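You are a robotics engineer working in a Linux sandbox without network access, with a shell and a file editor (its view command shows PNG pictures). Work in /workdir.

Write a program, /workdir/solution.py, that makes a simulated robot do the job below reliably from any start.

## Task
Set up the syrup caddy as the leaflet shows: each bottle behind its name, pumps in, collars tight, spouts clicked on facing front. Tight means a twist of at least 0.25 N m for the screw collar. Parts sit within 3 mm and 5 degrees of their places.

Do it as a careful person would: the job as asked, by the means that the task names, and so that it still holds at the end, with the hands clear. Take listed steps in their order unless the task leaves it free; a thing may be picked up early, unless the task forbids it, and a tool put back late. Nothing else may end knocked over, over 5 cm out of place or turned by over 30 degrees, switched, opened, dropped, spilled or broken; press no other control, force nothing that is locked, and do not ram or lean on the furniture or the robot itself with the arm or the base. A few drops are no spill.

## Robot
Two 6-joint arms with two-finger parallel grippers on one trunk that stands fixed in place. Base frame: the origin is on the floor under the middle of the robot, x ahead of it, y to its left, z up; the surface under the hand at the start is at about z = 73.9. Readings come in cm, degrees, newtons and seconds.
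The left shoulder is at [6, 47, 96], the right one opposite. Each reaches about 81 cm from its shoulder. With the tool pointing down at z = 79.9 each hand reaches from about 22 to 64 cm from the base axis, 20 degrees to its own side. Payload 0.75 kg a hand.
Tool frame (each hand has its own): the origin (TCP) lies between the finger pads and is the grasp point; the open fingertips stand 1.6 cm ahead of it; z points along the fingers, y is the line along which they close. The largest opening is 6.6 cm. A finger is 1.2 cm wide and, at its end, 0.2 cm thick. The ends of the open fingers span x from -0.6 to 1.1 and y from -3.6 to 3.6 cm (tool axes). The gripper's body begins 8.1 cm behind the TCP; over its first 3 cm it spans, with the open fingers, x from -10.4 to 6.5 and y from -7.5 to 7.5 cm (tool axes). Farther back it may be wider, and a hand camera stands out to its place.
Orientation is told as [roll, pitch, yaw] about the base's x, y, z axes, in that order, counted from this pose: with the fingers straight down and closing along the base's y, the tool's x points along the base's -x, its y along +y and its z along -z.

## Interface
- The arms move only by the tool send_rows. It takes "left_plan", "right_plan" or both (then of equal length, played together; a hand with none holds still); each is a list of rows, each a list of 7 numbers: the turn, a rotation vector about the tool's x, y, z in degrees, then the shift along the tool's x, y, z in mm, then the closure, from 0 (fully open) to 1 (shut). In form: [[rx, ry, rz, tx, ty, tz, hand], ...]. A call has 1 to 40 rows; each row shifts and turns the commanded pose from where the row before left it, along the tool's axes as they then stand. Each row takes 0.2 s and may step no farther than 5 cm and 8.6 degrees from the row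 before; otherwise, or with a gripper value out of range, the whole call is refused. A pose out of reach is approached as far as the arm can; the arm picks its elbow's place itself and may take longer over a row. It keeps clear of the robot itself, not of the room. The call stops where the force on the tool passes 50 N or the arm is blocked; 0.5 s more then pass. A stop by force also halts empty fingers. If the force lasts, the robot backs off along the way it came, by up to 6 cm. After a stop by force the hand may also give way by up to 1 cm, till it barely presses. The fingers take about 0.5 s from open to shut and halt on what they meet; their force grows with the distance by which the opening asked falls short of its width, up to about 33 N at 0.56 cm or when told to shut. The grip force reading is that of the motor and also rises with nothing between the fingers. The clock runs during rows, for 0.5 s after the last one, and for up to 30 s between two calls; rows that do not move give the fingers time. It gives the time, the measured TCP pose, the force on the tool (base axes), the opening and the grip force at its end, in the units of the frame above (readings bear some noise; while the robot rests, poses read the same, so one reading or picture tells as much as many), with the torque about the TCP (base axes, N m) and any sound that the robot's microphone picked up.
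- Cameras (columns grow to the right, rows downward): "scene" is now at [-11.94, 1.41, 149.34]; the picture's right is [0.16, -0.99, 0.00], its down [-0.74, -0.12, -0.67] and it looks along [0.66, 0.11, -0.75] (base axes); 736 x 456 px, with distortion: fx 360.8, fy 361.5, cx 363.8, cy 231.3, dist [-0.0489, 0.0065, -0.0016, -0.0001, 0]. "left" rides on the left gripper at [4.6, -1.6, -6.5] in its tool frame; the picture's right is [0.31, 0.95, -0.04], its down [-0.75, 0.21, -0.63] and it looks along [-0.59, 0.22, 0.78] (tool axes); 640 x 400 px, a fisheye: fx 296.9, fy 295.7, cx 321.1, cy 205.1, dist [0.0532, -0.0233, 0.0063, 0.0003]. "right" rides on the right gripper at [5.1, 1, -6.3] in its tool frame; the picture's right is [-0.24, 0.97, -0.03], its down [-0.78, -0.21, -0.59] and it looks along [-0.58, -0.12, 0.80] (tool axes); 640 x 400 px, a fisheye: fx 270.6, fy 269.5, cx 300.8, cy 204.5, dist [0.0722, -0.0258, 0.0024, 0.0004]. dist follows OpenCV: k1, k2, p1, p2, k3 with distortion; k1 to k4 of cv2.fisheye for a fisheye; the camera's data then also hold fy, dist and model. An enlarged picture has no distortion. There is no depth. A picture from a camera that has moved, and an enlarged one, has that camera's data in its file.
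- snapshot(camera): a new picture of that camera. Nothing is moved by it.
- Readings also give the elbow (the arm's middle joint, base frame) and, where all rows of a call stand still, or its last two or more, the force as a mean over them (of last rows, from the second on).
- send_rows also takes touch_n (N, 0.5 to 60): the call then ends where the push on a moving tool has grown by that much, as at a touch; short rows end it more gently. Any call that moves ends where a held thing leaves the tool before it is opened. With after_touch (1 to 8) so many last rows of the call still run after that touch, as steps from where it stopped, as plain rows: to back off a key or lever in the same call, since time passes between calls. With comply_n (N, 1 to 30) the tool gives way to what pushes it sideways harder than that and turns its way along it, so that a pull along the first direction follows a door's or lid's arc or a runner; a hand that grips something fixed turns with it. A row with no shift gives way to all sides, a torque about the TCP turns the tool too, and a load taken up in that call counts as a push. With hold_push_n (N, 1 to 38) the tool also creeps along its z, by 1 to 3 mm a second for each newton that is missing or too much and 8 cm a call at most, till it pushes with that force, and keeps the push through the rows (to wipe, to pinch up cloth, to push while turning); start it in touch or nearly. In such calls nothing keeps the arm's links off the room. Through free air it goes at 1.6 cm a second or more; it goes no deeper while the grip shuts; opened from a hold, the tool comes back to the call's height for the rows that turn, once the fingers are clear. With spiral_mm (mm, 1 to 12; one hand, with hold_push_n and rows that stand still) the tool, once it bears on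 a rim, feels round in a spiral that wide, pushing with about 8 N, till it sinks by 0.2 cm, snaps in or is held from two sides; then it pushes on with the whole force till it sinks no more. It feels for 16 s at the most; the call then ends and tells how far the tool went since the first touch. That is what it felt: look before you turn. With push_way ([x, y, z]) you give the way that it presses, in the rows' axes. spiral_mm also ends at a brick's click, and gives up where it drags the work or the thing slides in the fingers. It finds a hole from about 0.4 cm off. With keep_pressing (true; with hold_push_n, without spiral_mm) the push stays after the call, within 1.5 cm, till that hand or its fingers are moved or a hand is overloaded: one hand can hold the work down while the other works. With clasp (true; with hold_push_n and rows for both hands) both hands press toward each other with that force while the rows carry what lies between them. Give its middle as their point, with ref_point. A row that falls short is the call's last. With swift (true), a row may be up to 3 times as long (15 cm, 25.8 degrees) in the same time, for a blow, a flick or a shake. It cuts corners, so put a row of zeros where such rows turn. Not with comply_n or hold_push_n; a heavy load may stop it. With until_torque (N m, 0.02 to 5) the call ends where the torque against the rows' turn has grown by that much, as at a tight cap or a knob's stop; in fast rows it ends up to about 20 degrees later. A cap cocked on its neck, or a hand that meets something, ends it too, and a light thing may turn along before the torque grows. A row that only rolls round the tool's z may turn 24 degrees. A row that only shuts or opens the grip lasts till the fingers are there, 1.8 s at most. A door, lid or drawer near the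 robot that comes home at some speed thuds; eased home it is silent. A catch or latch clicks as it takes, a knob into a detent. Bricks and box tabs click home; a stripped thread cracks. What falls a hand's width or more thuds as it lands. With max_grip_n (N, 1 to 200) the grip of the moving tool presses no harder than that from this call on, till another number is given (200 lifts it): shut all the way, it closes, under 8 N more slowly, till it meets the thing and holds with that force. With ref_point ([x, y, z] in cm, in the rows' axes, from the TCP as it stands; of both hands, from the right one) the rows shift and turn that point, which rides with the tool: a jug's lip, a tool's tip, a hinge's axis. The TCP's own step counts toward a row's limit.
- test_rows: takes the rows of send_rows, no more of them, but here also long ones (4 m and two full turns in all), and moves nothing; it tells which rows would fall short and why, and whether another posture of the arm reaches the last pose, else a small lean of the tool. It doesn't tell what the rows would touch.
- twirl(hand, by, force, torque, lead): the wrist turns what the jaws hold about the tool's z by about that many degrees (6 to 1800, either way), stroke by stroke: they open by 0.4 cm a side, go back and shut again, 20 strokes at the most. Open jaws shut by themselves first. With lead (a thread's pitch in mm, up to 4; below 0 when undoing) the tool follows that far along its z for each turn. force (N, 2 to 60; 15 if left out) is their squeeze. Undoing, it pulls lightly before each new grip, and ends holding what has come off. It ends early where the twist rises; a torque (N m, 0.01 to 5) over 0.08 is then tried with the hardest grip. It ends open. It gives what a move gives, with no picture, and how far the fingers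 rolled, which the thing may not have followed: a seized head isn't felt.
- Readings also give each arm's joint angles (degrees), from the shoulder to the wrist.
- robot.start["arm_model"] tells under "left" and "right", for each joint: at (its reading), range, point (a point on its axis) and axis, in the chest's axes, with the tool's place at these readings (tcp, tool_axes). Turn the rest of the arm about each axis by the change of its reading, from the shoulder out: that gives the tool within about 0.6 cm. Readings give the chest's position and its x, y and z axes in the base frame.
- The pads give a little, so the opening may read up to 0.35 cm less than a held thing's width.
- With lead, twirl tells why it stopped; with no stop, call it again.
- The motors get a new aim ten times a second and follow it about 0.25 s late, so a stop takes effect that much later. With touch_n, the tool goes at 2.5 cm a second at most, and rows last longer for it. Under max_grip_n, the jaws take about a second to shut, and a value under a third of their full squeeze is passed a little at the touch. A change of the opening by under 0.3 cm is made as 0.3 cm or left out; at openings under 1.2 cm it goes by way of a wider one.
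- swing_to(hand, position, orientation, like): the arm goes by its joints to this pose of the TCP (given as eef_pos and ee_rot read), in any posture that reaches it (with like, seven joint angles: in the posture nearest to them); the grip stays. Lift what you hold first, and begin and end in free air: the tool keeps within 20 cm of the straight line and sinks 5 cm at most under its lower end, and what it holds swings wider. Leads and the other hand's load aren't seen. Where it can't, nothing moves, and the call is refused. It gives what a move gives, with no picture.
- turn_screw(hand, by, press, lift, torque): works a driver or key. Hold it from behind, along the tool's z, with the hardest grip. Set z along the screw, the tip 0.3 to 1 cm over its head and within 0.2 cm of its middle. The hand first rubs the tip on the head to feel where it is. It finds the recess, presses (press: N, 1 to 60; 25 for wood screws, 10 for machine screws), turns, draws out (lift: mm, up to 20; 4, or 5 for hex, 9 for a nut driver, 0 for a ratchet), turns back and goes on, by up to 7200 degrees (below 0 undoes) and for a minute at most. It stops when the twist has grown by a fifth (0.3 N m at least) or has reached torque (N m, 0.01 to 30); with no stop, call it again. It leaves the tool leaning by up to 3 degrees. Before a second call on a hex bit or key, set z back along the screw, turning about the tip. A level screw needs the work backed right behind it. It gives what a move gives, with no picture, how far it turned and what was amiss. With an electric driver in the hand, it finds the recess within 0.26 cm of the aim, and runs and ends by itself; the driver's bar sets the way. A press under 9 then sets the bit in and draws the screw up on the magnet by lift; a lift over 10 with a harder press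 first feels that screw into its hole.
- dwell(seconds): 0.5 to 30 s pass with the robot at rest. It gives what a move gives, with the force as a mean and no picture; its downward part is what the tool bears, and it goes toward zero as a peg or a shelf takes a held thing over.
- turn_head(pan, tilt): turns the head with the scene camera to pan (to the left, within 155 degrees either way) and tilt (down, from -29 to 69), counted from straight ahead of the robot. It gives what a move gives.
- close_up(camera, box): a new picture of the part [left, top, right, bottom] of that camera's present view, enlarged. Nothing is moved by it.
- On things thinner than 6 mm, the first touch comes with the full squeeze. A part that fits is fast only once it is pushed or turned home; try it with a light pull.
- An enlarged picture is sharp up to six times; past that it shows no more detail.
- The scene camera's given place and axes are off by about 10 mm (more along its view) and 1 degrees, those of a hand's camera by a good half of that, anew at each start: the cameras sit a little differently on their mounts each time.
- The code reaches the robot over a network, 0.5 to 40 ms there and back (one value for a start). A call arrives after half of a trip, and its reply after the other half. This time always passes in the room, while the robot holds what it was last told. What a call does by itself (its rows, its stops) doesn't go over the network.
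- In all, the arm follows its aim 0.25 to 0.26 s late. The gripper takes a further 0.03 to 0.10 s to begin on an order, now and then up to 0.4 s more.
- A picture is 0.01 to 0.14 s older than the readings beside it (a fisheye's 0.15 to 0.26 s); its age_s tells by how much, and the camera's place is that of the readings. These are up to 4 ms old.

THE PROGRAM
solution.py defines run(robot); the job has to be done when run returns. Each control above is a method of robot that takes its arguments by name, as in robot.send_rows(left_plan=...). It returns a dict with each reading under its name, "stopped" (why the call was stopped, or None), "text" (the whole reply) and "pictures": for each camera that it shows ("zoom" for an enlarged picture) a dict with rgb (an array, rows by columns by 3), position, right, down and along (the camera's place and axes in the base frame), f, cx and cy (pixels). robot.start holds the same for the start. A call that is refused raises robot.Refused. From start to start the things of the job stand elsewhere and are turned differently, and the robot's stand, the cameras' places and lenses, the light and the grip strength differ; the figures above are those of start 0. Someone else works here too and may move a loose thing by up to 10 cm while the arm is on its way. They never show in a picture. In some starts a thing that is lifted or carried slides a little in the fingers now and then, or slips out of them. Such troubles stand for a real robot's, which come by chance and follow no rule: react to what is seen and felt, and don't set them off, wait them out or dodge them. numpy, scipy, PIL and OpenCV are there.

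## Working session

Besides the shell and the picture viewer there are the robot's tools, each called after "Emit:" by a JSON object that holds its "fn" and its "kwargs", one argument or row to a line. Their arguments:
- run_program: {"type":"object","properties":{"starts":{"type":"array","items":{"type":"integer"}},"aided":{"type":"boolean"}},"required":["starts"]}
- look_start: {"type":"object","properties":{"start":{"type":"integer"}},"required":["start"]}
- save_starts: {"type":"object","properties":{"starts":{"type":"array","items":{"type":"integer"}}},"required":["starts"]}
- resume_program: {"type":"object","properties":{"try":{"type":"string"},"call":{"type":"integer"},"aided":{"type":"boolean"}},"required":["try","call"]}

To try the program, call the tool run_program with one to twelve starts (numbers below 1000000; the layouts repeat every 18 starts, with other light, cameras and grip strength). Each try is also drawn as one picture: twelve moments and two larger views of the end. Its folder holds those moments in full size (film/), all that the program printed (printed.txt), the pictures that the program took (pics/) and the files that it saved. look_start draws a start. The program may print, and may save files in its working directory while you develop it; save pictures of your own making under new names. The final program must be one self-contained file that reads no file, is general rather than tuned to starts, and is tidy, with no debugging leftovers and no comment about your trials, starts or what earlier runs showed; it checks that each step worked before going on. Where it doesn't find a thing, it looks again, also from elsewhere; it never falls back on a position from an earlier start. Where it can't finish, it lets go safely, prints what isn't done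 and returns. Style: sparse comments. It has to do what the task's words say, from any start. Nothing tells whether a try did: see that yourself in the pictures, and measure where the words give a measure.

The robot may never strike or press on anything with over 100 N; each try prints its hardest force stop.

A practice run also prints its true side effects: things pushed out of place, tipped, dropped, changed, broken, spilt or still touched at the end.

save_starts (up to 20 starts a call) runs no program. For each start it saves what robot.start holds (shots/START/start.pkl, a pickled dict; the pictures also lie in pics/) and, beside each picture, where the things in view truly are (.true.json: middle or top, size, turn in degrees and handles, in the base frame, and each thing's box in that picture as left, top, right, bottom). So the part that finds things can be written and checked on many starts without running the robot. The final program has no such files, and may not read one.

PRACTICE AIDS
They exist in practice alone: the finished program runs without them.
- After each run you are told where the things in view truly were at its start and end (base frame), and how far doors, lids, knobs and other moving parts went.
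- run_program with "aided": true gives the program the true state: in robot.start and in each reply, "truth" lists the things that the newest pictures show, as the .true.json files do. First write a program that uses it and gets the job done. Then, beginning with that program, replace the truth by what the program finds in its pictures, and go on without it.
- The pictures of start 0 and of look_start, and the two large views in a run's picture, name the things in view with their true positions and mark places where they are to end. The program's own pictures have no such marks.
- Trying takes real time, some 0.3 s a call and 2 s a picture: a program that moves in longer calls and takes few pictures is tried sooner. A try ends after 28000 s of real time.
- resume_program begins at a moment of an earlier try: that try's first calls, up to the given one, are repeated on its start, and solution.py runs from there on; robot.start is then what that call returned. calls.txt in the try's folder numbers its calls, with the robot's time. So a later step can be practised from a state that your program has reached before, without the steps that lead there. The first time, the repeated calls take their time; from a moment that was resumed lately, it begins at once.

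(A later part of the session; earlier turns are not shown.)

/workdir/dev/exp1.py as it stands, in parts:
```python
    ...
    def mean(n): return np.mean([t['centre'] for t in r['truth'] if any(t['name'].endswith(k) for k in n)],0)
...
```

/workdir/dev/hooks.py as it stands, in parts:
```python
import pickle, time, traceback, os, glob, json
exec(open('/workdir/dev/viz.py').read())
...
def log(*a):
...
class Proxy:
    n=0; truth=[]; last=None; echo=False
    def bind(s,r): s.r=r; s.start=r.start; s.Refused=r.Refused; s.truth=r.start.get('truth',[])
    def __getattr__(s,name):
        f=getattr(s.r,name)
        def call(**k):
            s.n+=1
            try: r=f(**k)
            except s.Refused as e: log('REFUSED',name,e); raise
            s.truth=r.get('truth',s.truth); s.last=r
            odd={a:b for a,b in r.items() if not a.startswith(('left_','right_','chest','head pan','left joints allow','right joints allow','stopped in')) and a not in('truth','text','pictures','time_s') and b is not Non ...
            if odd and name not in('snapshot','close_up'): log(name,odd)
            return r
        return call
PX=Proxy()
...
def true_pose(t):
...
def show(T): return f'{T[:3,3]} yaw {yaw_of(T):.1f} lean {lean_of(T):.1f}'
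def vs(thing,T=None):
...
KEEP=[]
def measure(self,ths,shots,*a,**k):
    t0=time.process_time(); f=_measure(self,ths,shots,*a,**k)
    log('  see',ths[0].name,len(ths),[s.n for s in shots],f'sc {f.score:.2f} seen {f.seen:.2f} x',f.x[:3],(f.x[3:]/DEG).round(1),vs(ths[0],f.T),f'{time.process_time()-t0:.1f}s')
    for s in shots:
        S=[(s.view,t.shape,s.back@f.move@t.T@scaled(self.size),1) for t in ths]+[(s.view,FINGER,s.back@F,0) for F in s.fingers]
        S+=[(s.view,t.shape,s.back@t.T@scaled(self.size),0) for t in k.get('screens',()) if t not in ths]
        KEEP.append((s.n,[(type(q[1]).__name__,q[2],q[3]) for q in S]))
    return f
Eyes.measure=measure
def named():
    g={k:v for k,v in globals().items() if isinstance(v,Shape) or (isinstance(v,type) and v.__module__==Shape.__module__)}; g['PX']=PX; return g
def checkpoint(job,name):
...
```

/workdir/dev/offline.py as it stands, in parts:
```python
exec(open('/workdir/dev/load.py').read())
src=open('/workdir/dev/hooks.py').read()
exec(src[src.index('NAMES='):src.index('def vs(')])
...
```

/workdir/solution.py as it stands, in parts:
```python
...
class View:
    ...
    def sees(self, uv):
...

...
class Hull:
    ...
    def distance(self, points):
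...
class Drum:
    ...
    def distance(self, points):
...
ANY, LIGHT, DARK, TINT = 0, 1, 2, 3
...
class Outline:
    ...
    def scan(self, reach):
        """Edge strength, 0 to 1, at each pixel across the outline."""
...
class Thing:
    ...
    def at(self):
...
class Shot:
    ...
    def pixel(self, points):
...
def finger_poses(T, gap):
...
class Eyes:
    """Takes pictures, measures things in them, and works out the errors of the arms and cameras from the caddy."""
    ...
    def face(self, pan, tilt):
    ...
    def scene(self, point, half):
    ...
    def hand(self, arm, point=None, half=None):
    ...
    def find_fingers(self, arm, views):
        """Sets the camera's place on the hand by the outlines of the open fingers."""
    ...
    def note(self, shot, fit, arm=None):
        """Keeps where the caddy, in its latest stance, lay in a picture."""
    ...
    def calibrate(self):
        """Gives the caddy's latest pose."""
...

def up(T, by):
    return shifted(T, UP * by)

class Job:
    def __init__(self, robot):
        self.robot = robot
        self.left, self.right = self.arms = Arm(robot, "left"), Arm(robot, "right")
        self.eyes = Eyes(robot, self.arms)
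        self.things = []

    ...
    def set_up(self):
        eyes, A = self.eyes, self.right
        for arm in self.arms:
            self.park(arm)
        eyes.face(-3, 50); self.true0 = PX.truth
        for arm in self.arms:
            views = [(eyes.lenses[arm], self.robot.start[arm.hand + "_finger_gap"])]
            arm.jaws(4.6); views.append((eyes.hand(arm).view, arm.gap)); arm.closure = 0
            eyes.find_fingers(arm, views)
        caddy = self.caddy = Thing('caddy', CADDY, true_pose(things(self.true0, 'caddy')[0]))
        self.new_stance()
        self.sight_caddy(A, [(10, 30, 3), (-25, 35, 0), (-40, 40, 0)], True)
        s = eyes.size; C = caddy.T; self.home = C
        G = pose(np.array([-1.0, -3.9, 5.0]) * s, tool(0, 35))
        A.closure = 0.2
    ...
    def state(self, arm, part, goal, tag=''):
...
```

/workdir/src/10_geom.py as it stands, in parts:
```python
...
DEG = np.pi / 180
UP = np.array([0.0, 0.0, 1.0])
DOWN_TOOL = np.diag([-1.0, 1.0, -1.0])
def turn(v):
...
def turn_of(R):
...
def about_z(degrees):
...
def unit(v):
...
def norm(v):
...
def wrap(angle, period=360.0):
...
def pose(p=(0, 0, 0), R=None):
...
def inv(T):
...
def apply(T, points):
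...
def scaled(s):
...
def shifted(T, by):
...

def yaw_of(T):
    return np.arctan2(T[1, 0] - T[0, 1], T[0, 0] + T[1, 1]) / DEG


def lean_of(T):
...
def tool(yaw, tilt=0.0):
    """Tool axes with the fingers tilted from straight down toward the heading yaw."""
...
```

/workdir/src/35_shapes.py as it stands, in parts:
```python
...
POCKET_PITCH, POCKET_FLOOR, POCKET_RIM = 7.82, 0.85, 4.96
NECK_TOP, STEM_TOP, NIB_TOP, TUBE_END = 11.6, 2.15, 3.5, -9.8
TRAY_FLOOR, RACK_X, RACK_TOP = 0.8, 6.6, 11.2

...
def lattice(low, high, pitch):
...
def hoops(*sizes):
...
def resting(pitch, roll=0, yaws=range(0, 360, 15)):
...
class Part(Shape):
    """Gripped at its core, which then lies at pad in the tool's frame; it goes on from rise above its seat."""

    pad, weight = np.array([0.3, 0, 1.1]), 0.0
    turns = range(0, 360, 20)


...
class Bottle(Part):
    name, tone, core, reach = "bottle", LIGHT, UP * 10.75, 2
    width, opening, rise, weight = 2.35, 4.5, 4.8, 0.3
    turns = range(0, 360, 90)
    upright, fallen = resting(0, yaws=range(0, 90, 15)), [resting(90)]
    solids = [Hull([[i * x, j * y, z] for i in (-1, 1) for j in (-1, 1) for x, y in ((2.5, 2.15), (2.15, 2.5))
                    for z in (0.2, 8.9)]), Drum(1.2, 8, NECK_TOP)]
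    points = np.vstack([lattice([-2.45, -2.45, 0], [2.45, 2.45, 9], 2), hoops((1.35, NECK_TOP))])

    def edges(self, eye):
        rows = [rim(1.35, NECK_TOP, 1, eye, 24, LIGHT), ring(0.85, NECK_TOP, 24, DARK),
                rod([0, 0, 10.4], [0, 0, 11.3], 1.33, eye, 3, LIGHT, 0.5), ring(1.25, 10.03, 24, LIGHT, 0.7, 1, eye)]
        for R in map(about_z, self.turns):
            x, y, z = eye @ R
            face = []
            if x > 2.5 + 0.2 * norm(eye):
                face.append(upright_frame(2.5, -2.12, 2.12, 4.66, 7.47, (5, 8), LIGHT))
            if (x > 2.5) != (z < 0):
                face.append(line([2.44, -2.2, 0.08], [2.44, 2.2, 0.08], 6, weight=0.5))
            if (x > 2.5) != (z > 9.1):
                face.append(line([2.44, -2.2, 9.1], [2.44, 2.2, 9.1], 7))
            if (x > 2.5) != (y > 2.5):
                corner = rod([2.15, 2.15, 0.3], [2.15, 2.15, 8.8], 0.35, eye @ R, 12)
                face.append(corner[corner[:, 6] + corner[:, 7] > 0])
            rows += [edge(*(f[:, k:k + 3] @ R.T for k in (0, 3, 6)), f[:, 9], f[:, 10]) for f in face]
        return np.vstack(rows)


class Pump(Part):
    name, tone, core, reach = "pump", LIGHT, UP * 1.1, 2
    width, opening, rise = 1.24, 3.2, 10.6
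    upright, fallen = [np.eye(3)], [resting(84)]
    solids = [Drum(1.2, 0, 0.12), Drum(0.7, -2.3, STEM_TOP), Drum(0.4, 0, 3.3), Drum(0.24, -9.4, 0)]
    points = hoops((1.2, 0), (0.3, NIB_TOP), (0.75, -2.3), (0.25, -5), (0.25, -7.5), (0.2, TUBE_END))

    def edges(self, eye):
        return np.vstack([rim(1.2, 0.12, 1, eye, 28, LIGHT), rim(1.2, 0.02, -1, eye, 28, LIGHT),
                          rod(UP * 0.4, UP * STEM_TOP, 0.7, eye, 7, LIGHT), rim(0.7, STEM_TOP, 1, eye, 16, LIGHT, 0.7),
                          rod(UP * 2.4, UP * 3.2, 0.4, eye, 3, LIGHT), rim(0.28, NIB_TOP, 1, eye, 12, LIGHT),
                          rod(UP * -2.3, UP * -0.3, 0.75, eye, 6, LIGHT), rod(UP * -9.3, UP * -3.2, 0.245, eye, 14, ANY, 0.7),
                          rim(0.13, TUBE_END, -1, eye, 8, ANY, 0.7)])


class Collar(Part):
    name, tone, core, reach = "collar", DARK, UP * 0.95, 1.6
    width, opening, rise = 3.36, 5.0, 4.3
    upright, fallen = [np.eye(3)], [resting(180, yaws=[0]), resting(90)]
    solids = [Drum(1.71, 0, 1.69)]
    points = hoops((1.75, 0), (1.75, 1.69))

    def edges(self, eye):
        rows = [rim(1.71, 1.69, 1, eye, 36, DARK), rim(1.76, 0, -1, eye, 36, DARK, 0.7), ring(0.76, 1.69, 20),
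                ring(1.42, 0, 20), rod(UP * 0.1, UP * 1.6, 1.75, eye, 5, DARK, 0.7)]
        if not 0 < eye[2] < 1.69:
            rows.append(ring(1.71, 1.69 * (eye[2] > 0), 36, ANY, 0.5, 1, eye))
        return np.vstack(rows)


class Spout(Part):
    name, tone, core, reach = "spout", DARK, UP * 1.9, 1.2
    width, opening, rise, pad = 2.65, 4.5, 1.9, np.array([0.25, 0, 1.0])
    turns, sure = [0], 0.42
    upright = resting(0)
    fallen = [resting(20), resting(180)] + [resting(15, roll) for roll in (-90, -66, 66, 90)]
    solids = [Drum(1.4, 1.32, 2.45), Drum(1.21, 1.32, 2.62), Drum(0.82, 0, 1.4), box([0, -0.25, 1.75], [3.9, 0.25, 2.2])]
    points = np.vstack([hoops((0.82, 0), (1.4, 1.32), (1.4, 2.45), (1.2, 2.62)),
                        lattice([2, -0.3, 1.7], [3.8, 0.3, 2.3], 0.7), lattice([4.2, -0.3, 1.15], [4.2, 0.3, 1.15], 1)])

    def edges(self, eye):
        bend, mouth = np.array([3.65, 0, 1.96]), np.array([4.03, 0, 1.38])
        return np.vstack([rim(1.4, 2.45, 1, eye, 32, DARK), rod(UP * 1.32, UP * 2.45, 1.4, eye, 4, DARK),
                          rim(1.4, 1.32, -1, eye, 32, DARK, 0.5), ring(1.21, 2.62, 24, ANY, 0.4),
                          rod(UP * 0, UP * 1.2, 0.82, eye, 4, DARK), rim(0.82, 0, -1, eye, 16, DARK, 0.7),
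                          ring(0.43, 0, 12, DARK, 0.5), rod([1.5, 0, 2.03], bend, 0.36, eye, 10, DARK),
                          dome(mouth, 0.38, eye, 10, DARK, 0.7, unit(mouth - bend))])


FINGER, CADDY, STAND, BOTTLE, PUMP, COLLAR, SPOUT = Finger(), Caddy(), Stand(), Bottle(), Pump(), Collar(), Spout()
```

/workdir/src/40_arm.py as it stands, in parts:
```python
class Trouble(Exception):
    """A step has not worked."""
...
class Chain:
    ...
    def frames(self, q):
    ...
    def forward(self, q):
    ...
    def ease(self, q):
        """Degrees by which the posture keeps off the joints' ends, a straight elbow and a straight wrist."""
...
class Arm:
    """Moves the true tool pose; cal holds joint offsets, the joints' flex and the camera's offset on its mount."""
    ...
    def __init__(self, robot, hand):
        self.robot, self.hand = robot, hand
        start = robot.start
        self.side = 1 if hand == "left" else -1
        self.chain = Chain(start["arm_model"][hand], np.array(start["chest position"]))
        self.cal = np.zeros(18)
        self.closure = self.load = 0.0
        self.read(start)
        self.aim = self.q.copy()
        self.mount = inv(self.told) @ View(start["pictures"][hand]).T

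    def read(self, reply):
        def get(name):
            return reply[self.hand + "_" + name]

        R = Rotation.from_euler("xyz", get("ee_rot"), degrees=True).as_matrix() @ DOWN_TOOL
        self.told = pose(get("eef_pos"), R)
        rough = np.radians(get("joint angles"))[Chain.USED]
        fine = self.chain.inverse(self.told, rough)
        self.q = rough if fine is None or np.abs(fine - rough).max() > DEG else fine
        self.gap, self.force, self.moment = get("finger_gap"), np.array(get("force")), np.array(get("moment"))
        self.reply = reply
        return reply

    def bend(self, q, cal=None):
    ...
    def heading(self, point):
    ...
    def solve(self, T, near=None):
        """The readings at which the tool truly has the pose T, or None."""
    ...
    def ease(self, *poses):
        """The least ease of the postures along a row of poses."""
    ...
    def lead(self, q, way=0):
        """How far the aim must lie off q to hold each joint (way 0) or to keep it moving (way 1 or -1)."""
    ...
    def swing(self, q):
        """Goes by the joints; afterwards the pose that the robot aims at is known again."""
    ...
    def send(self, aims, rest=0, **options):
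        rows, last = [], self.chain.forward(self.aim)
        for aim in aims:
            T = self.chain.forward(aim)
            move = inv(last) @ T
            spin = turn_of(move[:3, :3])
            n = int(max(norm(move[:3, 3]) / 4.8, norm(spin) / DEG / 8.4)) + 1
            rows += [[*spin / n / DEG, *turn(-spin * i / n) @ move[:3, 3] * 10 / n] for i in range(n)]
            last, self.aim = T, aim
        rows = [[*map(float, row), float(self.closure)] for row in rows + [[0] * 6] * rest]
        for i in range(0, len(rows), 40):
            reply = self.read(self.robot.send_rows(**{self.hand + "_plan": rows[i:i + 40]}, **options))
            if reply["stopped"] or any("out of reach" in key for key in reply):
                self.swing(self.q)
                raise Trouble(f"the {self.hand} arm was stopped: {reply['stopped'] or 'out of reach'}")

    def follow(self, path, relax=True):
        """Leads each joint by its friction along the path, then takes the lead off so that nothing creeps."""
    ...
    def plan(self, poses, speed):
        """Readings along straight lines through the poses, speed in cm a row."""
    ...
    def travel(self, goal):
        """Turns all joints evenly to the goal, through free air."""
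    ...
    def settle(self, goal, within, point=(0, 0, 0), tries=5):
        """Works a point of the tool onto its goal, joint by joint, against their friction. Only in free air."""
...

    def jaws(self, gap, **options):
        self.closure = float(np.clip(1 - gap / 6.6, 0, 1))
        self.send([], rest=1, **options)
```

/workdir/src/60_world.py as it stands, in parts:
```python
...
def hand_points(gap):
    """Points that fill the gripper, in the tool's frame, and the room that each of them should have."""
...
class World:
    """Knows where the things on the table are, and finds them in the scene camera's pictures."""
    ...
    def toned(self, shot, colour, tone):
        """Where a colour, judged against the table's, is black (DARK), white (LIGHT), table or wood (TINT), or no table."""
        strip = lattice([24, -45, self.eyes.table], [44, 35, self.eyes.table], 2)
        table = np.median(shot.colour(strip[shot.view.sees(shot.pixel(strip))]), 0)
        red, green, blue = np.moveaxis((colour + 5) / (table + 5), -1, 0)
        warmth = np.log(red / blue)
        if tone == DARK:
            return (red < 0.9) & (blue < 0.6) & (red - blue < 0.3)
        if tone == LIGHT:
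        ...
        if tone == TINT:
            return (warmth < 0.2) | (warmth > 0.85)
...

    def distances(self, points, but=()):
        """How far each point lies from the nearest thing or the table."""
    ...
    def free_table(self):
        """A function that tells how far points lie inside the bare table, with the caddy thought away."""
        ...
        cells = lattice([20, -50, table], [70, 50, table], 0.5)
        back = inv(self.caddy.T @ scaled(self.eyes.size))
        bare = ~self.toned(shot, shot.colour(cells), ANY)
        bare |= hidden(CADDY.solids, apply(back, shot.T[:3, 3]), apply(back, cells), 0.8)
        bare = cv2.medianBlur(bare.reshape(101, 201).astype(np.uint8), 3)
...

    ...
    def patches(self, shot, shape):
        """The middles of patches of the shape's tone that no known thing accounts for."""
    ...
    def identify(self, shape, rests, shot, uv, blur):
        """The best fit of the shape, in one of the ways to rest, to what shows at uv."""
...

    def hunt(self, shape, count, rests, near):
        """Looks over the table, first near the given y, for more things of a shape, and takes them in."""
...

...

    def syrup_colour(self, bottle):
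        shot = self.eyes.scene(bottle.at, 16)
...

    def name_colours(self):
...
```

```bash
cd /workdir && python - <<'EOF'
s=open('src/10_geom.py').read()
s=s.replace('''def yaw_of(''','''def up(T, by):
    return shifted(T, UP * by)


def back(T, by):
    return T @ pose(-UP * by)


def yaw_of(''')
open('src/10_geom.py','w').write(s)

s=open('src/35_shapes.py').read()
s=s.replace("TRAY_FLOOR, RACK_X, RACK_TOP = 0.8, 6.6, 11.2","TRAY_FLOOR, RACK_TOP, THREAD_TRAVEL = 0.8, 11.2, 0.77")
s=s.replace('''"""Gripped at its core, which then lies at pad in the tool's frame; it goes on from rise above its seat."""''','''"""Gripped at its core, which then lies at pad in the tool's frame, with the tool at best slant degrees off
    its axis. It goes on from rise above its seat, a height over the bottle's foot."""''')
s=s.replace("    width, opening, rise, weight = 2.35, 4.5, 4.8, 0.3\n","    width, opening, slant, most_slant, seat, rise, weight = 2.35, 4.5, 25, 45, 0.0, 4.7, 0.3\n")
s=s.replace("    width, opening, rise = 1.24, 3.2, 10.6\n","    width, opening, slant, most_slant, seat, rise = 1.24, 3.2, 25, 65, 11.8, 10.6\n")
s=s.replace("    width, opening, rise = 3.36, 5.0, 4.3\n","    width, opening, slant, most_slant, seat, rise = 3.36, 5.0, 12, 35, 11.17, 4.6\n")
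s=s.replace("    width, opening, rise, pad = 2.65, 4.5, 1.9, np.array([0.25, 0, 1.0])\n","    width, opening, slant, most_slant, seat, rise = 2.65, 4.3, 0, 12, 14.08, 1.9\n")
s=s.replace("lattice([2, -0.3, 1.7], [3.8, 0.3, 2.3], 0.7)","lattice([1.5, -0.3, 1.7], [3.8, 0.3, 2.3], 0.6)")
open('src/35_shapes.py','w').write(s)

s=open('src/40_arm.py').read()
s=s.replace("        self.closure = self.load = 0.0\n","        self.closure = self.load = 0.0\n        self.parked, self.heard = False, \"\"\n")
s=s.replace("        self.reply = reply\n","        self.heard += str(reply.get(\"heard\") or \"\")\n")
s=s.replace("            last, self.aim = T, aim\n","            last, self.aim, self.parked = T, aim, False\n")
s=s.replace("    FLEX = ","    GIVE = np.array([0.2, 0.21, 0.21, 1.0, 0.41, 7.5]) * DEG\n    FLEX = ")
s=s.replace('''    def jaws(''','''    def press(self, q, newtons, point):
        """Bears straight down on a point from the posture q."""
        _, points, axes = self.chain.frames(q)
        aim = q + self.lead(q) - self.GIVE * newtons * np.cross(axes, point - points)[:, 2] / 100
        self.send([(self.aim + aim) / 2, aim], rest=1)

    def jaws(''')
open('src/40_arm.py','w').write(s)

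s=open('src/60_world.py').read()
s=s.replace('''        strip = lattice([24, -45, self.eyes.table], [44, 35, self.eyes.table], 2)
        table = np.median(shot.colour(strip[shot.view.sees(shot.pixel(strip))]), 0)
''','''        pixels = shot.view.smooth[::6, ::6].reshape(-1, 3)
        table = np.median(pixels[np.argsort(pixels[:, 0] - pixels[:, 2])[:len(pixels) // 4]], 0)
''')
s=s.replace("back = inv(self.caddy.T @ scaled(self.eyes.size))","local = inv(self.caddy.T @ scaled(self.eyes.size))").replace("apply(back, shot.T[:3, 3]), apply(back, cells)","apply(local, shot.T[:3, 3]), apply(local, cells)")
a=s.index('    def hunt('); b=s.index('    def syrup_colour(')
s=s[:a]+'''    def scan(self, shape, count, rests, wide, closer):
        """Takes in up to count new things of a shape that a picture shows; closer gives a picture of a point."""
        fits = [self.identify(shape, rests, wide, uv, 2 + 0.3 * shape.reach) for uv in self.patches(wide, shape)]
        found = []
        for fit in sorted((f for f in fits if f.score > shape.sure and f.seen > 0.45), key=lambda f: -f.worth):
            thing = Thing(shape, fit.T)
            core = self.core(thing)
            taken = any(norm(self.core(t) - core) < 2.2 for t in self.things if t is not self.stand)
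            ground = self.toned(wide, wide.colour(core + hoops((2.8, 0), (3.4, 0))), TINT)
            printed = shape.tone == DARK and core[0] > 55 and ground.mean() < 0.45
            if len(found) < count and not taken and not printed and self.confirm(thing, closer(core)):
                self.things.append(thing)
                found.append(thing)
        return found

    def confirm(self, thing, shot):
        """A black part has to fit better than the other kind, in every way that these rest."""
        shape, uv = thing.shape, shot.pixel(self.core(thing))
        if shape.tone == DARK:
            fits = {kind: self.identify(kind, [kind.upright] + kind.fallen, shot, uv, 4) for kind in (COLLAR, SPOUT)}
        else:
            fits = {shape: self.identify(shape, [[thing.T[:3, :3]]], shot, uv, 4)}
        thing.T = fits[shape].T
        return fits[shape].score >= max(shape.sure, *(fit.score for fit in fits.values()))

    def hunt(self, shape, count, near):
        """Looks over the table, first near the given y, for more things of a shape."""
        eyes, found = self.eyes, []
        closer = functools.partial(eyes.scene, half=16 if isinstance(shape, Part) else 24)
        for y in sorted((-32, -2, 28), key=lambda y: abs(y - near)):
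            if len(found) < count:
                wide = eyes.scene(np.array([43, y, eyes.table]), 34)
                for rests in ([shape.upright], shape.fallen):
                    if rests and len(found) < count:
                        found += self.scan(shape, count - len(found), rests, wide, closer)
        return found

    def refresh(self, things):
        """Measures things anew and forgets those that are no longer there."""
        shots = []
        for thing in things:
            corners = apply(thing.T, thing.shape.points * self.eyes.size)
            shot = next((s for s in shots if s.view.sees(s.pixel(corners)).all()), None)
            if shot is None:
                close = [t.at for t in things if norm(t.at - thing.at) < 22]
                shot = self.eyes.scene((np.mean(close, 0) + corners.mean(0)) / 2 + 2 * UP, 23)
                shots.append(shot)
            fit = self.eyes.measure([thing], [shot], [1, 1, 0.05, 0.02, 0.02, 0.1], {0: 0.8, 1: 0.8}, self.things, keep=1)
            if fit.score > thing.shape.sure + 0.05 and fit.seen > 0.4:
                thing.T = fit.T
            elif fit.seen > 0.4:
                self.things.remove(thing)

'''+s[b:]
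open('src/60_world.py','w').write(s)
EOF
cat > src/70_plan.py <<'EOF'
def slant_of(T):
    return 180 - lean_of(T)


@functools.lru_cache(maxsize=None)
def holds(shape, size):
    """The tool's poses, in a part's frame, in which the fingers meet nothing but the place to be gripped."""
    proud = shape.points[np.hypot(*shape.points[:, :2].T) > shape.width / 2 + 0.15] * size
    slants = [0, 180] + [s * a for s in (1, -1) for a in (12, 25, 35, 45, 52, 60, 72, 90, 128, 140, 155)]
    found = []
    for slant, yaw in itertools.product(slants, range(0, 360, 10 if shape is SPOUT else 15)):
        R = tool(yaw, slant)
        hold = pose(shape.core * size - R @ shape.pad, R)
        fingers = finger_poses(hold, shape.width * size) + finger_poses(hold, shape.opening)
        if all((FINGER.solids[0].distance(apply(inv(F), proud)) > 0.1).all() for F in fingers):
            found.append(hold)
    return found


class Planner:
    """Chooses grips and ways that the arms can reach and that leave room round the hand."""

    def __init__(self, world):
        self.world, self.eyes = world, world.eyes

    def room(self, T, gap, but):
        points, wanted = hand_points(gap)
        return (self.world.distances(apply(T, points), but) / wanted).min()

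    def comfort(self, arm, T, gap, rise, but):
        """1 where the hand has all the room and reach it needs at T and above it, 0 or less where it has none."""
        room = min(self.room(T, gap, but), self.room(back(T, 2.5), gap, but), self.room(back(T, 5), gap, but), 1.0)
        return room if room <= 0 else min(room, arm.ease(back(T, 5), T, up(T, rise)) / 12)

    def strain(self, arm, T):
        twist = wrap(yaw_of(T[:3, :3] @ DOWN_TOOL) - arm.heading(T[:3, 3]))
        return (twist / 300) ** 2 + 0.3 * abs(T[2, 1]) + 0.2 * max(T[2, 0], 0)

    def lift(self, part):
        """How far a part is raised before it is carried."""
        long = part.shape is PUMP or (part.shape is BOTTLE and lean_of(part.T) > 20)
        return 11.3 * self.eyes.size if long else 3.0

    def choose(self, arms, part, ends, but=()):
        """The best (worth, arm, hold, end pose) to take a part with; ends(hold) lists end poses with their costs."""
        shape, options = part.shape, []
        for rank, arm in enumerate(arms):
            for i, hold in enumerate(holds(shape, round(self.eyes.size, 2))):
                if slant_of(part.T @ hold) < 50:
                    cost = self.strain(arm, part.T @ hold) + 0.3 * rank
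                    options += [(cost + extra + self.strain(arm, end @ hold), arm, i, hold, end) for end, extra in ends(hold)]
        best, taking = (-np.inf, None, None, None), {}
        for cost, arm, i, hold, end in sorted(options, key=lambda option: option[0]):
            if 1 - cost <= best[0]:
                break
            if (arm, i) not in taking:
                taking[arm, i] = self.comfort(arm, part.T @ hold, shape.opening, self.lift(part), [part])
            if taking[arm, i] > 0.25 and taking[arm, i] - cost > best[0] + 0.02:
                comfort = min(taking[arm, i], self.comfort(arm, end @ hold, shape.opening, shape.rise + 1.5, [part, *but]))
                if comfort > 0.25 and comfort - cost > best[0]:
                    best = comfort - cost, arm, hold, end
        return best

    def spots(self, part):
        """Free places on the table: to the right, in the middle and to the left."""
        depth, found = self.world.free_table(), []
        wanted = 11 if part.shape is PUMP else 8
        for wish in ([33, -33], [45, -4], [35, 22]):
            cells = lattice([wish[0] - 6, wish[1] - 8, self.eyes.table + 30], [wish[0] + 8, wish[1] + 8, self.eyes.table + 30], 2)
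            caddy = np.linalg.norm(cells[:, None, :2] - apply(self.world.caddy.T, CADDY.points)[:, :2], axis=2).min(1)
            room = np.minimum(np.minimum(depth(cells) + 2, caddy), wanted)
            best = (room - 0.05 * np.linalg.norm(cells[:, :2] - wish, axis=1)).argmax()
            if room[best] > 0.7 * wanted:
                found.append(cells[best, :2])
        return found

    def rests(self, part, worker, rest, spots):
        """Ends for choose that leave a part on the table, near enough to the given rest to settle into it."""
        shape, size = part.shape, self.eyes.size

        def ends(hold):
            if slant_of(rest[0] @ hold[:3, :3]) > 54:
                return []
            found = []
            for R, spot in itertools.product(rest, spots):
                along = R @ hold[:3, 2]
                short = max(np.arccos(np.clip(-along[2], -1, 1)) - 39 * DEG, 0)
                R = turn(unit(np.cross(UP, along)) * short) @ R
                bulk = shape.points @ R.T * size
                end = pose([*spot - bulk[:, :2].mean(0), self.eyes.table - bulk[:, 2].min()], R)
                away = unit(spot - worker.chain.shoulder[:2])
                found.append((end, short + norm(spot - worker.chain.shoulder[:2]) / 150 + 0.3 * (1 + away @ R[:2, 2])))
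            return found

        return ends

    def regrip(self, arms, part):
        """How to lay a part down so that it is nearer to upright, or better to reach."""
        shape, spots, yaws = part.shape, self.spots(part), range(0, 360, 30)
        sides = {BOTTLE: [], PUMP: [resting(84, 0, yaws)], COLLAR: [resting(0, roll, yaws) for roll in (-90, 90)],
                 SPOUT: [resting(12, roll, yaws) for roll in (-90, 90)]}[shape]
        stages = [[] if shape is PUMP else [resting(0, 0, yaws)], sides, [[about_z(yaw) @ part.T[:3, :3] for yaw in yaws]]]
        for stage in stages:
            plans = [self.choose(arms, part, self.rests(part, arms[0], rest, spots)) for rest in stage]
            if any(plan[1] for plan in plans):
                return max(plans, key=lambda plan: plan[0])
        raise Trouble(f"no hand can take the {shape.name} where it lies")

    def route(self, arm, part, end):
        """The tool's poses on a short, low and clear way to end, with the part in the hand."""
        start, last = arm.T, arm.solve(end)
        if last is None:
            raise Trouble(f"the {arm.hand} arm cannot reach the place of the {part.shape.name}")
        bulk = apply(inv(start) @ part.T, part.shape.points * self.eyes.size)
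        asides = [np.zeros(3)] + [about_z(yaw)[:, 0] * 9 for yaw in range(90, 271, 30)]
        ways = []
        for rise, aside, side in itertools.product((0, 4, 8, 12, 17), asides, (1, -1, 0)):
            raised = start[:3, 3] + UP * rise
            over = np.r_[end[:2, 3], max(raised[2], end[2, 3])]
            corners = np.array([start[:3, 3], raised, raised + aside, over + 9 * side * self.world.caddy.T[:3, 0], over, end[:3, 3]])
            ways.append((np.linalg.norm(np.diff(corners, axis=0), axis=1).sum() + rise + 8 * (side == 0), corners))
        best = np.inf, None
        for cost, corners in sorted(ways, key=lambda way: way[0]):
            if cost >= best[0]:
                break
            points = np.vstack([corners[:1]] + [np.linspace(a, b, int(norm(b - a) / 2.5) + 2)[1:]
                                                for a, b in zip(corners, corners[1:]) if norm(b - a) > 0.01])
            gone = np.cumsum(np.linalg.norm(np.diff(points, axis=0) * [1, 1, 0.2], axis=1))
            poses = []
            for point, share in zip(points[1:], gone / gone[-1]):
                T = pose(point, arm.chain.forward(arm.q + arm.bend(arm.q) + share * (last - arm.q))[:3, :3])
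                wanted = min(0.3 + 0.2 * min(norm(point - points[0]), norm(point - points[-1])), 1.3)
                room = min(self.world.distances(apply(T, bulk), [part]).min() / wanted, self.room(T, part.shape.width, [part]))
                cost += 60 * max(1 - room, 0) ** 2
                poses.append(T)
                if cost >= best[0]:
                    break
            if cost < best[0] and arm.ease(*poses) > 1:
                best = cost, poses[:-1] + [end]
        if best[1] is None:
            raise Trouble(f"there is no way to carry the {part.shape.name}")
        return best[1]

    def drag(self):
        """The caddy's poses on its way over bare table to where both hands reach it well."""
        depth, caddy = self.world.free_table(), self.world.caddy
        foot, now = CADDY.points * self.eyes.size, np.r_[caddy.at[:2], yaw_of(caddy.T)]

        def stance(state):
            return pose([*state[:2], self.eyes.table], about_z(state[2]))

        def cost(way):
            states = np.vstack([np.linspace(now, way[0], 10), np.linspace(*way, 6)])
            rubs = sum(max(2 - depth(apply(stance(state), foot)).min(), 0) ** 2 for state in states)
            return rubs + 0.2 * (norm((way[0] - now)[:2]) + norm((way[1] - way[0])[:2])) + norm(way[1][:2] - WORK_PLACE)

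        pull = np.clip(now[0] - 39, 1, 14)
        ways = [(now + [-pull, pull * np.tan(veer * DEG), -share * now[2]], np.r_[WORK_PLACE + shift, 0])
                for veer in range(-45, 46, 5) for share in (0, 0.5, 1) for shift in ([0, 0], [0, -4], [-3, 0], [0, 3])]
        return [stance(state) for state in min(ways, key=cost)]
EOF
cat > src/80_job.py <<'EOF'
WORK_PLACE = np.array([32.0, -7.0])
ORDER = [BOTTLE, PUMP, COLLAR, SPOUT]
TWIST = 0.36


class Job:
    def __init__(self, robot):
        self.robot = robot
        self.left, self.right = self.arms = Arm(robot, "left"), Arm(robot, "right")
        self.eyes = Eyes(robot, self.arms)
        self.world = World(self.eyes)
        self.planner = Planner(self.world)
        self.stacks = [[], [], []]
        self.tight, self.clicked, self.facing = set(), set(), set()
        self.syrups = self.held = None

    # Moving about

    def hover(self, arm, T):
        """A pose above T from which the hand passes over everything."""
        tops = [apply(t.T, t.shape.points * self.eyes.size)[:, 2].max() for t in self.world.things]
        T = up(T, max(max(tops + [self.eyes.table + 16]) + 4.5 - T[2, 3], 0))
        inward = -about_z(arm.heading(T[:3, 3]))[:, 0]
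        return next((H for H in (shifted(T, inward * d) for d in range(0, 16, 2)) if arm.ease(H) > 6), T)

    def park(self, arm):
        if not arm.parked:
            high = self.hover(arm, arm.T)
            if high[2, 3] > arm.T[2, 3] + 0.5:
                arm.move(high)
            arm.closure = 0.0
            arm.travel(pose([27, 53 * arm.side, 105], tool(0)))
            arm.parked = True

    def let_go(self, arm, gap):
        arm.load, self.held = 0.0, None
        arm.follow([arm.q])
        arm.jaws(gap)
        arm.move(back(arm.T, 4.5), speed=2)

    def persist(self, action, *args, tries=8):
        """Tries a step again, with the hands cleared, till it has worked."""
        for left in reversed(range(tries)):
            try:
                return action(*args)
            except (Trouble, self.robot.Refused) as trouble:
                print(f"{action.__name__}: {trouble}")
                self.clear_hands()
                if not left:
                    raise Trouble(trouble)

    def clear_hands(self):
        """Puts back what is held and takes both hands away."""
        for arm in self.arms:
            try:
                if self.held and self.held.arm is arm and arm.gap > 0.6:
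                    arm.move(up(arm.T, self.held.part.shape.rise), speed=1.5)
                    self.set_down(self.held.origin)
            except Trouble:
                self.feel_down(arm)
            for _ in range(3):
                try:
                    if arm.closure == 1:
                        self.let_go(arm, min(arm.gap + 1.6, 6.6))
                    self.park(arm)
                except Trouble:
                    arm.swing(arm.q - np.array([0, 8, 0, 0, 0, 0]) * DEG)

    def feel_down(self, arm):
        if arm.gap > 0.6:
            row = [0, 0, 0, *map(float, -10 * arm.T[2, :3]), 1]
            arm.read(self.robot.send_rows(**{arm.hand + "_plan": [row] * 30}, touch_n=10))
            arm.swing(arm.q)

    # The caddy

    def find(self, shape, near):
        found = self.world.hunt(shape, 1, near)
        if not found:
            raise Trouble(f"the {shape.name} is not to be seen")
        return found[0]

    def open_eyes(self):
        for arm in self.arms:
            self.park(arm)
        self.eyes.face(-3, 50)
        for arm in self.arms:
            views = [(self.eyes.lenses[arm], self.robot.start[arm.hand + "_finger_gap"])]
            arm.jaws(4.6)
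            views.append((self.eyes.hand(arm).view, arm.gap))
            arm.closure = 0.0
            self.eyes.find_fingers(arm, views)

    def new_stance(self):
        """Finds the caddy in the scene and adds that sighting to the calibration."""
        eyes, world = self.eyes, self.world
        for _ in range(2):
            world.caddy = caddy = world.caddy or self.find(CADDY, 0)
            shot = eyes.scene(caddy.at + 2 * UP, 19)
            fit = eyes.measure([caddy], [shot], [3, 3, 3, 0.03, 0.03, 0.1], {0: 5, 1: 9, 5: 0.2}, blur=4)
            if fit.score > 0.6 and fit.seen > 0.9:
                eyes.stances.append(fit.T)
                eyes.note(shot, fit)
                caddy.T, self.stance = eyes.calibrate(), shot.back @ fit.T
                return
            world.things.remove(caddy)
            world.caddy = None
        raise Trouble("the caddy is not to be seen")

    def sight_caddy(self, arm, views):
        """Calibrates an arm by looking at the caddy from several postures."""
        eyes, caddy, before = self.eyes, self.world.caddy, list(self.eyes.sightings)
        for yaw, tilt, along in views:
            R = tool(arm.heading(caddy.at) - arm.side * yaw, tilt)
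            T = pose(apply(caddy.T, [0, along * arm.side, 3]) - R @ [2.2, 0, 14], R)
            T = next((H for H in (back(T, d) for d in (0, 3, 6)) if self.planner.room(H, 6.6, []) > 1.5), back(T, 9))
            if arm.ease(T) > 3:
                if arm.parked:
                    arm.travel(self.hover(arm, T))
                arm.travel(T)
                shot = eyes.hand(arm)
                fit = eyes.measure([caddy], [shot], [2, 2, 1, 0.05, 0.05, 0.07], {0: 4, 1: 4, 2: 1.8, 5: 0.12})
                if fit.score > 0.5:
                    eyes.note(shot, fit, arm)
                    caddy.T = eyes.calibrate()
        self.park(arm)
        if len(eyes.sightings) < len(before) + len(views) // 2 or self.caddy_shift()[1] > 0.5:
            eyes.sightings = before
            self.new_stance()
            raise Trouble(f"the {arm.hand} camera did not see the caddy stand still")

    def caddy_shift(self):
        """The move that takes the caddy and its load to where they are seen, and how far it takes a corner."""
        caddy, things = self.world.caddy, self.world.things
        shot = self.eyes.scene(caddy.at + 6 * UP, 24)
        for reach in ({0: 1.5, 1: 1.5, 5: 0.1}, {0: 11, 1: 11, 5: 0.4}):
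            fit = self.eyes.measure([caddy] + [s[0] for s in self.stacks if s], [shot], [3, 3, 0, 0, 0, 0.2], reach, things, blur=4)
            if fit.score > 0.5:
                corners = apply(caddy.T, CADDY.points)
                return fit.move, np.linalg.norm(apply(fit.move, corners) - corners, axis=1).max()
        return np.eye(4), np.inf

    def follow_caddy(self):
        move, length = self.caddy_shift()
        if length > 0.3:
            for thing in [self.world.caddy] + sum(self.stacks, []):
                thing.T = move @ thing.T

    def fetch_caddy(self):
        """Draws the caddy, by the walls between two pockets, to where the hands can work from straight above."""
        eyes, arm = self.eyes, self.right
        self.new_stance()
        self.take_stock(STAND, PUMP, BOTTLE)
        self.sight_caddy(arm, [(10, 30, 3), (-25, 35, 0), (-40, 40, 0)])
        caddy, (half_way, goal) = self.world.caddy, self.planner.drag()
        hold = pose(np.array([-1.0, -POCKET_PITCH / 2, 5.0]) * eyes.size, tool(0, 35))
        arm.closure = 0.2
        arm.travel(self.hover(arm, caddy.T @ hold))
        arm.move(up(caddy.T @ hold, 4))
        fit = eyes.measure([caddy], [eyes.hand(arm)], [1, 1, 0.3, 0.01, 0.01, 0.05], {0: 1.5, 1: 1.5})
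        if fit.score < 0.45:
            raise Trouble("the caddy is not where it was seen")
        arm.move(fit.T @ hold, speed=1.5)
        arm.jaws(0)
        if abs(arm.gap / eyes.size - 2.1) > 0.6:
            raise Trouble("the fingers missed the caddy")
        arm.move(half_way @ hold, goal @ hold, speed=1.2)
        now = arm.T @ inv(hold)
        arm.move(pose([*(2 * goal - now)[:2, 3], eyes.table], about_z(-yaw_of(now))) @ hold, speed=1)
        now = arm.T @ inv(hold)
        caddy.T = pose([*now[:2, 3], eyes.table], about_z(yaw_of(now)))
        self.let_go(arm, 5.3)
        self.park(arm)
        self.new_stance()
        if norm(self.world.caddy.at - goal[:3, 3]) > 3 or abs(yaw_of(self.world.caddy.T)) > 8:
            raise Trouble("the caddy has not come to its place")

    def calibrate_arms(self):
        self.persist(self.sight_caddy, self.left, [(10, 30, 3), (50, 30, 0), (-40, 35, 2), (0, 38, -5), (85, 20, 6), (30, 5, 8)])
        self.persist(self.sight_caddy, self.right, [(-10, 30, 0), (-55, 0, -3), (-90, 25, 2), (-130, 0, 2), (40, 25, 0), (20, 0, 0)])
        self.world.things, self.world.stand = [self.world.caddy], None

    # Loose parts

    def loose(self, shape):
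        return [t for t in self.world.things if t.shape is shape and not any(t in stack for stack in self.stacks)]

    def missing(self, shape):
        return (1 if shape is STAND else 3) - sum(t.shape is shape for t in self.world.things)

    def take_stock(self, *shapes):
        """Looks whether the loose things of these shapes are still there, and looks for those that are not."""
        world = self.world
        world.refresh([t for shape in shapes for t in self.loose(shape)])
        for shape in shapes:
            if shape is STAND and self.missing(STAND):
                world.stand = None
                world.stand = self.find(STAND, -30)
            elif self.missing(shape):
                world.hunt(shape, self.missing(shape), 20 if shape is BOTTLE else -20)

    def search_by_hand(self, shape):
        """Looks with the hands' cameras at the places that are hidden from the head."""
        eyes, caddy = self.eyes, self.world.caddy
        places = [(self.right, apply(caddy.T, [x, y, 0])) for x, y in ((11, -7), (11, 7), (22, -22), (-9, -20), (-9, 0))]
        for arm, place in places + [(self.left, apply(caddy.T, [x, 27, 0])) for x in (22, -5)]:
            poses = [self.hover(arm, pose(place - R @ [-9, 0, 20], R))
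                     for R in (tool(arm.heading(place) + yaw, tilt) for tilt in (-20, 0, 15) for yaw in (0, 40))]
            T = next((T for T in poses if arm.ease(T) > 5), None)
            if T is not None and not self.loose(shape):
                self.park(self.left if arm is self.right else self.right)
                arm.travel(T)
                self.world.scan(shape, 1, [shape.upright] + shape.fallen, eyes.hand(arm, place, 16),
                                functools.partial(eyes.hand, arm, half=12))
        self.clear_hands()

    def read_names(self):
        """Pairs each name plate with the bottle of its colour: green, red and dark brown."""
        def ranked(colours):
            green = max(range(3), key=lambda i: colours[i][1] / (colours[i][0] + 10))
            return [green] + sorted(set(range(3)) - {green}, key=lambda i: colours[i][0] - colours[i][1])

        self.take_stock(STAND, *ORDER)
        if self.missing(BOTTLE):
            raise Trouble("not all bottles are to be seen")
        syrups = [self.world.syrup_colour(bottle) for bottle in self.loose(BOTTLE)]
        self.syrups = {k: syrups[i] for k, i in zip(ranked(self.world.name_colours()), ranked(syrups))}

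    def pocket_for(self, part):
        """The pocket that waits for this part."""
        waiting = [k for k in (2, 1, 0) if len(self.stacks[k]) == ORDER.index(part.shape)]
        if part.shape is not BOTTLE:
            return waiting[0]
        colour = self.world.syrup_colour(part)
        return min(waiting, key=lambda k: np.std(np.log((colour + 15) / (self.syrups[k] + 15))))

    def seat(self, shape, k):
        """Where a part belongs, with its x toward the caddy's front."""
        caddy, size = self.world.caddy, self.eyes.size
        T = caddy.T @ pose(np.array([0, (k - 1) * POCKET_PITCH, POCKET_FLOOR + shape.seat]) * size, about_z(180))
        under = self.stacks[k][:ORDER.index(shape)]
        if under:
            T[:2, 3] = self.world.core(under[-1])[:2]
        return T

    # Taking and placing

    def take(self, arm, part, hold):
        eyes, world, shape = self.eyes, self.world, part.shape
        near = part.T @ hold @ pose([-1, 0, -5])
        arm.closure = 0.0 if self.planner.room(near, 6.6, [part]) > 1 else 1 - shape.opening / 6.6
        shots = [] if lean_of(part.T) < 8 and shape is not BOTTLE else [eyes.scene(world.core(part), 16)]
        arm.travel(self.hover(arm, near))
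        arm.move(near)
        shots.append(eyes.hand(arm, world.core(part), 4 + 0.4 * np.abs(shape.points).max()))
        lean = 0.05 if len(shots) > 1 else 0.01
        for group, spread in ((shots, [0.5, 0.5, 0.5, lean, lean, 0.05]), (shots[-1:], [0.5, 0.5, 0.15, 0.01, 0.01, 0.05]))[-len(shots):]:
            fit = eyes.measure([part], group, spread, {0: 1, 1: 1, 2: 0.6}, world.things, blur=4)
            part.T = fit.T
        if fit.score < shape.sure - 0.08:
            world.things.remove(part)
            raise Trouble(f"the {shape.name} is not where it was seen")
        goal = part.T @ hold
        arm.closure = 1 - shape.opening / 6.6
        arm.move(back(goal, 2.5), back(goal, 1), speed=1.5)
        for T in (back(goal, 1), goal):
            if T is goal:
                arm.move(goal, speed=1)
            if norm(arm.T[:3, 3] - T[:3, 3]) > 0.6:
                arm.move(back(goal, 4))
                raise Trouble(f"something is in the way of the fingers at the {shape.name}")
        arm.settle(goal, 0.12, tries=3)
        arm.jaws(0)
        if abs(arm.gap - shape.width * eyes.size) > 0.3:
            raise Trouble(f"the fingers missed the {shape.name}")
        self.held, arm.load = Held(arm, part), shape.weight
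        arm.move(up(arm.T, self.planner.lift(part)), speed=1.2)

    def see_held(self, below=0.0):
        """Measures how the part lies in the fingers; the picture also shows what is that far below it."""
        arm, part, eyes = self.held.arm, self.held.part, self.eyes
        part.T = arm.T @ self.held.grip
        bulk = apply(part.T, part.shape.points * eyes.size)
        shots = [eyes.hand(arm, self.world.core(part) - UP * (1 + below / 2), 4 + 0.35 * np.ptp(bulk[:, 2]) + 0.4 * below)]
        if part.shape.tone == LIGHT:
            shots.append(eyes.scene(bulk.mean(0), 16))
        pivot = arm.T @ pose(part.shape.pad)
        spread = [0.3, 0.1, 0.3, 0.03, 0.08, 0.05]
        fit = eyes.measure([part], shots, spread, {0: 0.5, 2: 0.6, 4: 0.1}, self.world.things, pivot)
        if fit.score < 0.5:
            swung = [pivot @ pose(R=turn([0, a * DEG, 0])) @ inv(pivot) @ part.T for a in range(-96, 97, 12)]
            wide = eyes.measure([part], shots, np.multiply(spread, 2), {0: 1, 2: 1, 4: 0.1}, self.world.things, pivot, swung, blur=4)
            fit = wide if wide.worth > fit.worth + 0.05 else fit
        if fit.score < 0.25 or arm.gap < 0.6:
            raise Trouble(f"the {part.shape.name} is not in the fingers as it should be")
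        part.T, self.held.grip = fit.T, inv(arm.T) @ fit.T
        return shots

    def carry(self, end, rise):
        arm, part = self.held.arm, self.held.part
        part.T = arm.T @ self.held.grip
        arm.move(*self.planner.route(arm, part, up(self.held.tool_for(end), rise)), speed=2.2 if arm.load else 3.2)

    def lower(self, end, rise, past=0.2):
        """Lowers the held part step by step; tells whether it came all the way."""
        arm, goal = self.held.arm, self.held.tool_for(end)
        for height in np.linspace(rise, -past, max(int(rise / 1.4), 2) + 2)[1:]:
            arm.move(up(goal, height), speed=0.6)
            if arm.T[2, 3] - goal[2, 3] > max(height, 0) + 0.5:
                return False
        return True

    def set_down(self, end):
        arm, part = self.held.arm, self.held.part
        rise = self.planner.lift(Thing(part.shape, end)) if lean_of(end) < 20 else 3.0
        self.carry(end, rise)
        self.see_held()
        arm.move(up(self.held.tool_for(end), rise))
        self.lower(end, rise, 0.1)
        part.T = arm.T @ self.held.grip
        self.let_go(arm, part.shape.opening)
        self.world.things.remove(part)

    def put_on(self, k, end):
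        """Lines the held part up with its seat and lowers it there."""
        arm, part, eyes = self.held.arm, self.held.part, self.eyes
        shape, stack = part.shape, self.stacks[k]
        rise, lowest = shape.rise * eyes.size, UP * shape.points[:, 2].min() * eyes.size
        self.carry(end, rise + 1.2)
        for _ in range(3):
            shots = self.see_held(4.0)
            under = stack[-2:][::-1] if shape is SPOUT else stack[-1:] or [self.world.caddy]
            fit = eyes.measure(under, shots, [0.2, 0.2, 0.05, 0, 0, 0.02], {0: 0.5, 1: 0.5}, self.world.things)
            if fit.score > 0.35:
                for thing in under:
                    thing.T = fit.move @ thing.T
            end[:3, 3] = self.seat(shape, k)[:3, 3]
            above = up(self.held.tool_for(end), rise)
            arm.move(above, speed=1)
            arm.settle(above, 0.07 if shape.tone == DARK else 0.12, apply(self.held.grip, lowest))
            arm.heard = ""
            if self.lower(end, rise):
                break
            arm.move(up(above, 1.2), speed=1)
        else:
            raise Trouble(f"the {shape.name} does not go on")
        if shape is SPOUT:
            self.click(k)
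        part.T = end
        self.let_go(arm, shape.opening + 0.5)
        self.seated(part, k, [eyes.hand(arm, self.world.core(part), 6)])

    def seated(self, part, k, shots):
        """Adds the part to the pocket's stack if the pictures show it on its seat."""
        seat = self.seat(part.shape, k)
        guesses = [seat @ pose(R=R) for R in (SPOUT.upright if part.shape is SPOUT else [np.eye(3)])]
        probe = Thing(part.shape, seat)
        fit = self.eyes.measure([probe], shots, [0.1, 0.1, 0.5, 0.02, 0.02, 0.1], {0: 0.2, 1: 0.2, 2: 1.5, 5: 0.1},
                                [t for t in self.world.things if t is not part], guesses=guesses, blur=4)
        if fit.score > 0.38 and fit.seen > 0.3 and norm(fit.T[:3, 3] - seat[:3, 3]) < 0.7:
            part.T = fit.T
            self.stacks[k].append(part)
            if part not in self.world.things:
                self.world.things.append(part)

    def placed(self, shape):
        return sum(len(stack) > ORDER.index(shape) for stack in self.stacks)

    def add_part(self, shape, count):
        """Brings the number of parts of this shape in the caddy up to count."""
        world, arms = self.world, self.arms if shape is BOTTLE else self.arms[::-1]
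        for _ in range(5):
            self.clear_hands()
            self.follow_caddy()
            world.refresh(self.loose(shape))
            for k, stack in enumerate(self.stacks):
                if self.missing(shape) and len(stack) == ORDER.index(shape):
                    seat = self.seat(shape, k)
                    self.seated(Thing(shape, seat), k, [self.eyes.scene(apply(seat, shape.core), 16)])
            if self.placed(shape) >= count:
                return
            self.take_stock(*([BOTTLE] if shape is BOTTLE else [STAND] + ORDER[ORDER.index(shape):]))
            if not self.loose(shape):
                self.search_by_hand(shape)
            if not self.loose(shape):
                raise Trouble(f"no {shape.name} is to be seen")
            parts = sorted(self.loose(shape), key=lambda t: (lean_of(t.T) > 30, t.at[0]))
            for part in parts:
                k = self.pocket_for(part)
                _, arm, hold, end = self.planner.choose(arms[:1] if shape is SPOUT else arms, part, self.ends(shape, k), self.stacks[k])
                if arm:
                    self.take(arm, part, hold)
                    self.see_held()
                    self.put_on(k, end)
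                    break
            else:
                _, arm, hold, end = self.planner.regrip(arms, parts[0])
                self.take(arm, parts[0], hold)
                self.see_held()
                self.set_down(end)
            if self.placed(shape) >= count:
                return
        raise Trouble(f"no {shape.name} has come onto its seat")

    def ends(self, shape, k):
        seats = [self.seat(shape, k) @ pose(R=about_z(yaw)) for yaw in shape.turns]
        return lambda hold: [(seat.copy(), abs(slant_of(hold) - shape.slant) / 100) for seat in seats
                             if slant_of(hold) < shape.most_slant + 1]

    # Fastening

    def grip_from_above(self, part, T):
        arm = self.right
        arm.closure = 1 - (part.shape.opening + 0.4) / 6.6
        if norm(arm.T[:3, 3] - T[:3, 3]) > 8 or norm(turn_of(arm.T[:3, :3] @ T[:3, :3].T)) > 50 * DEG:
            self.clear_hands()
            arm.closure = 1 - (part.shape.opening + 0.4) / 6.6
            arm.travel(self.hover(arm, T))
        arm.move(up(T, 3.5), T, speed=1.5, within=0.08)

    def collar_height(self, k, shots):
        """How far the collar stands above the end of its thread."""
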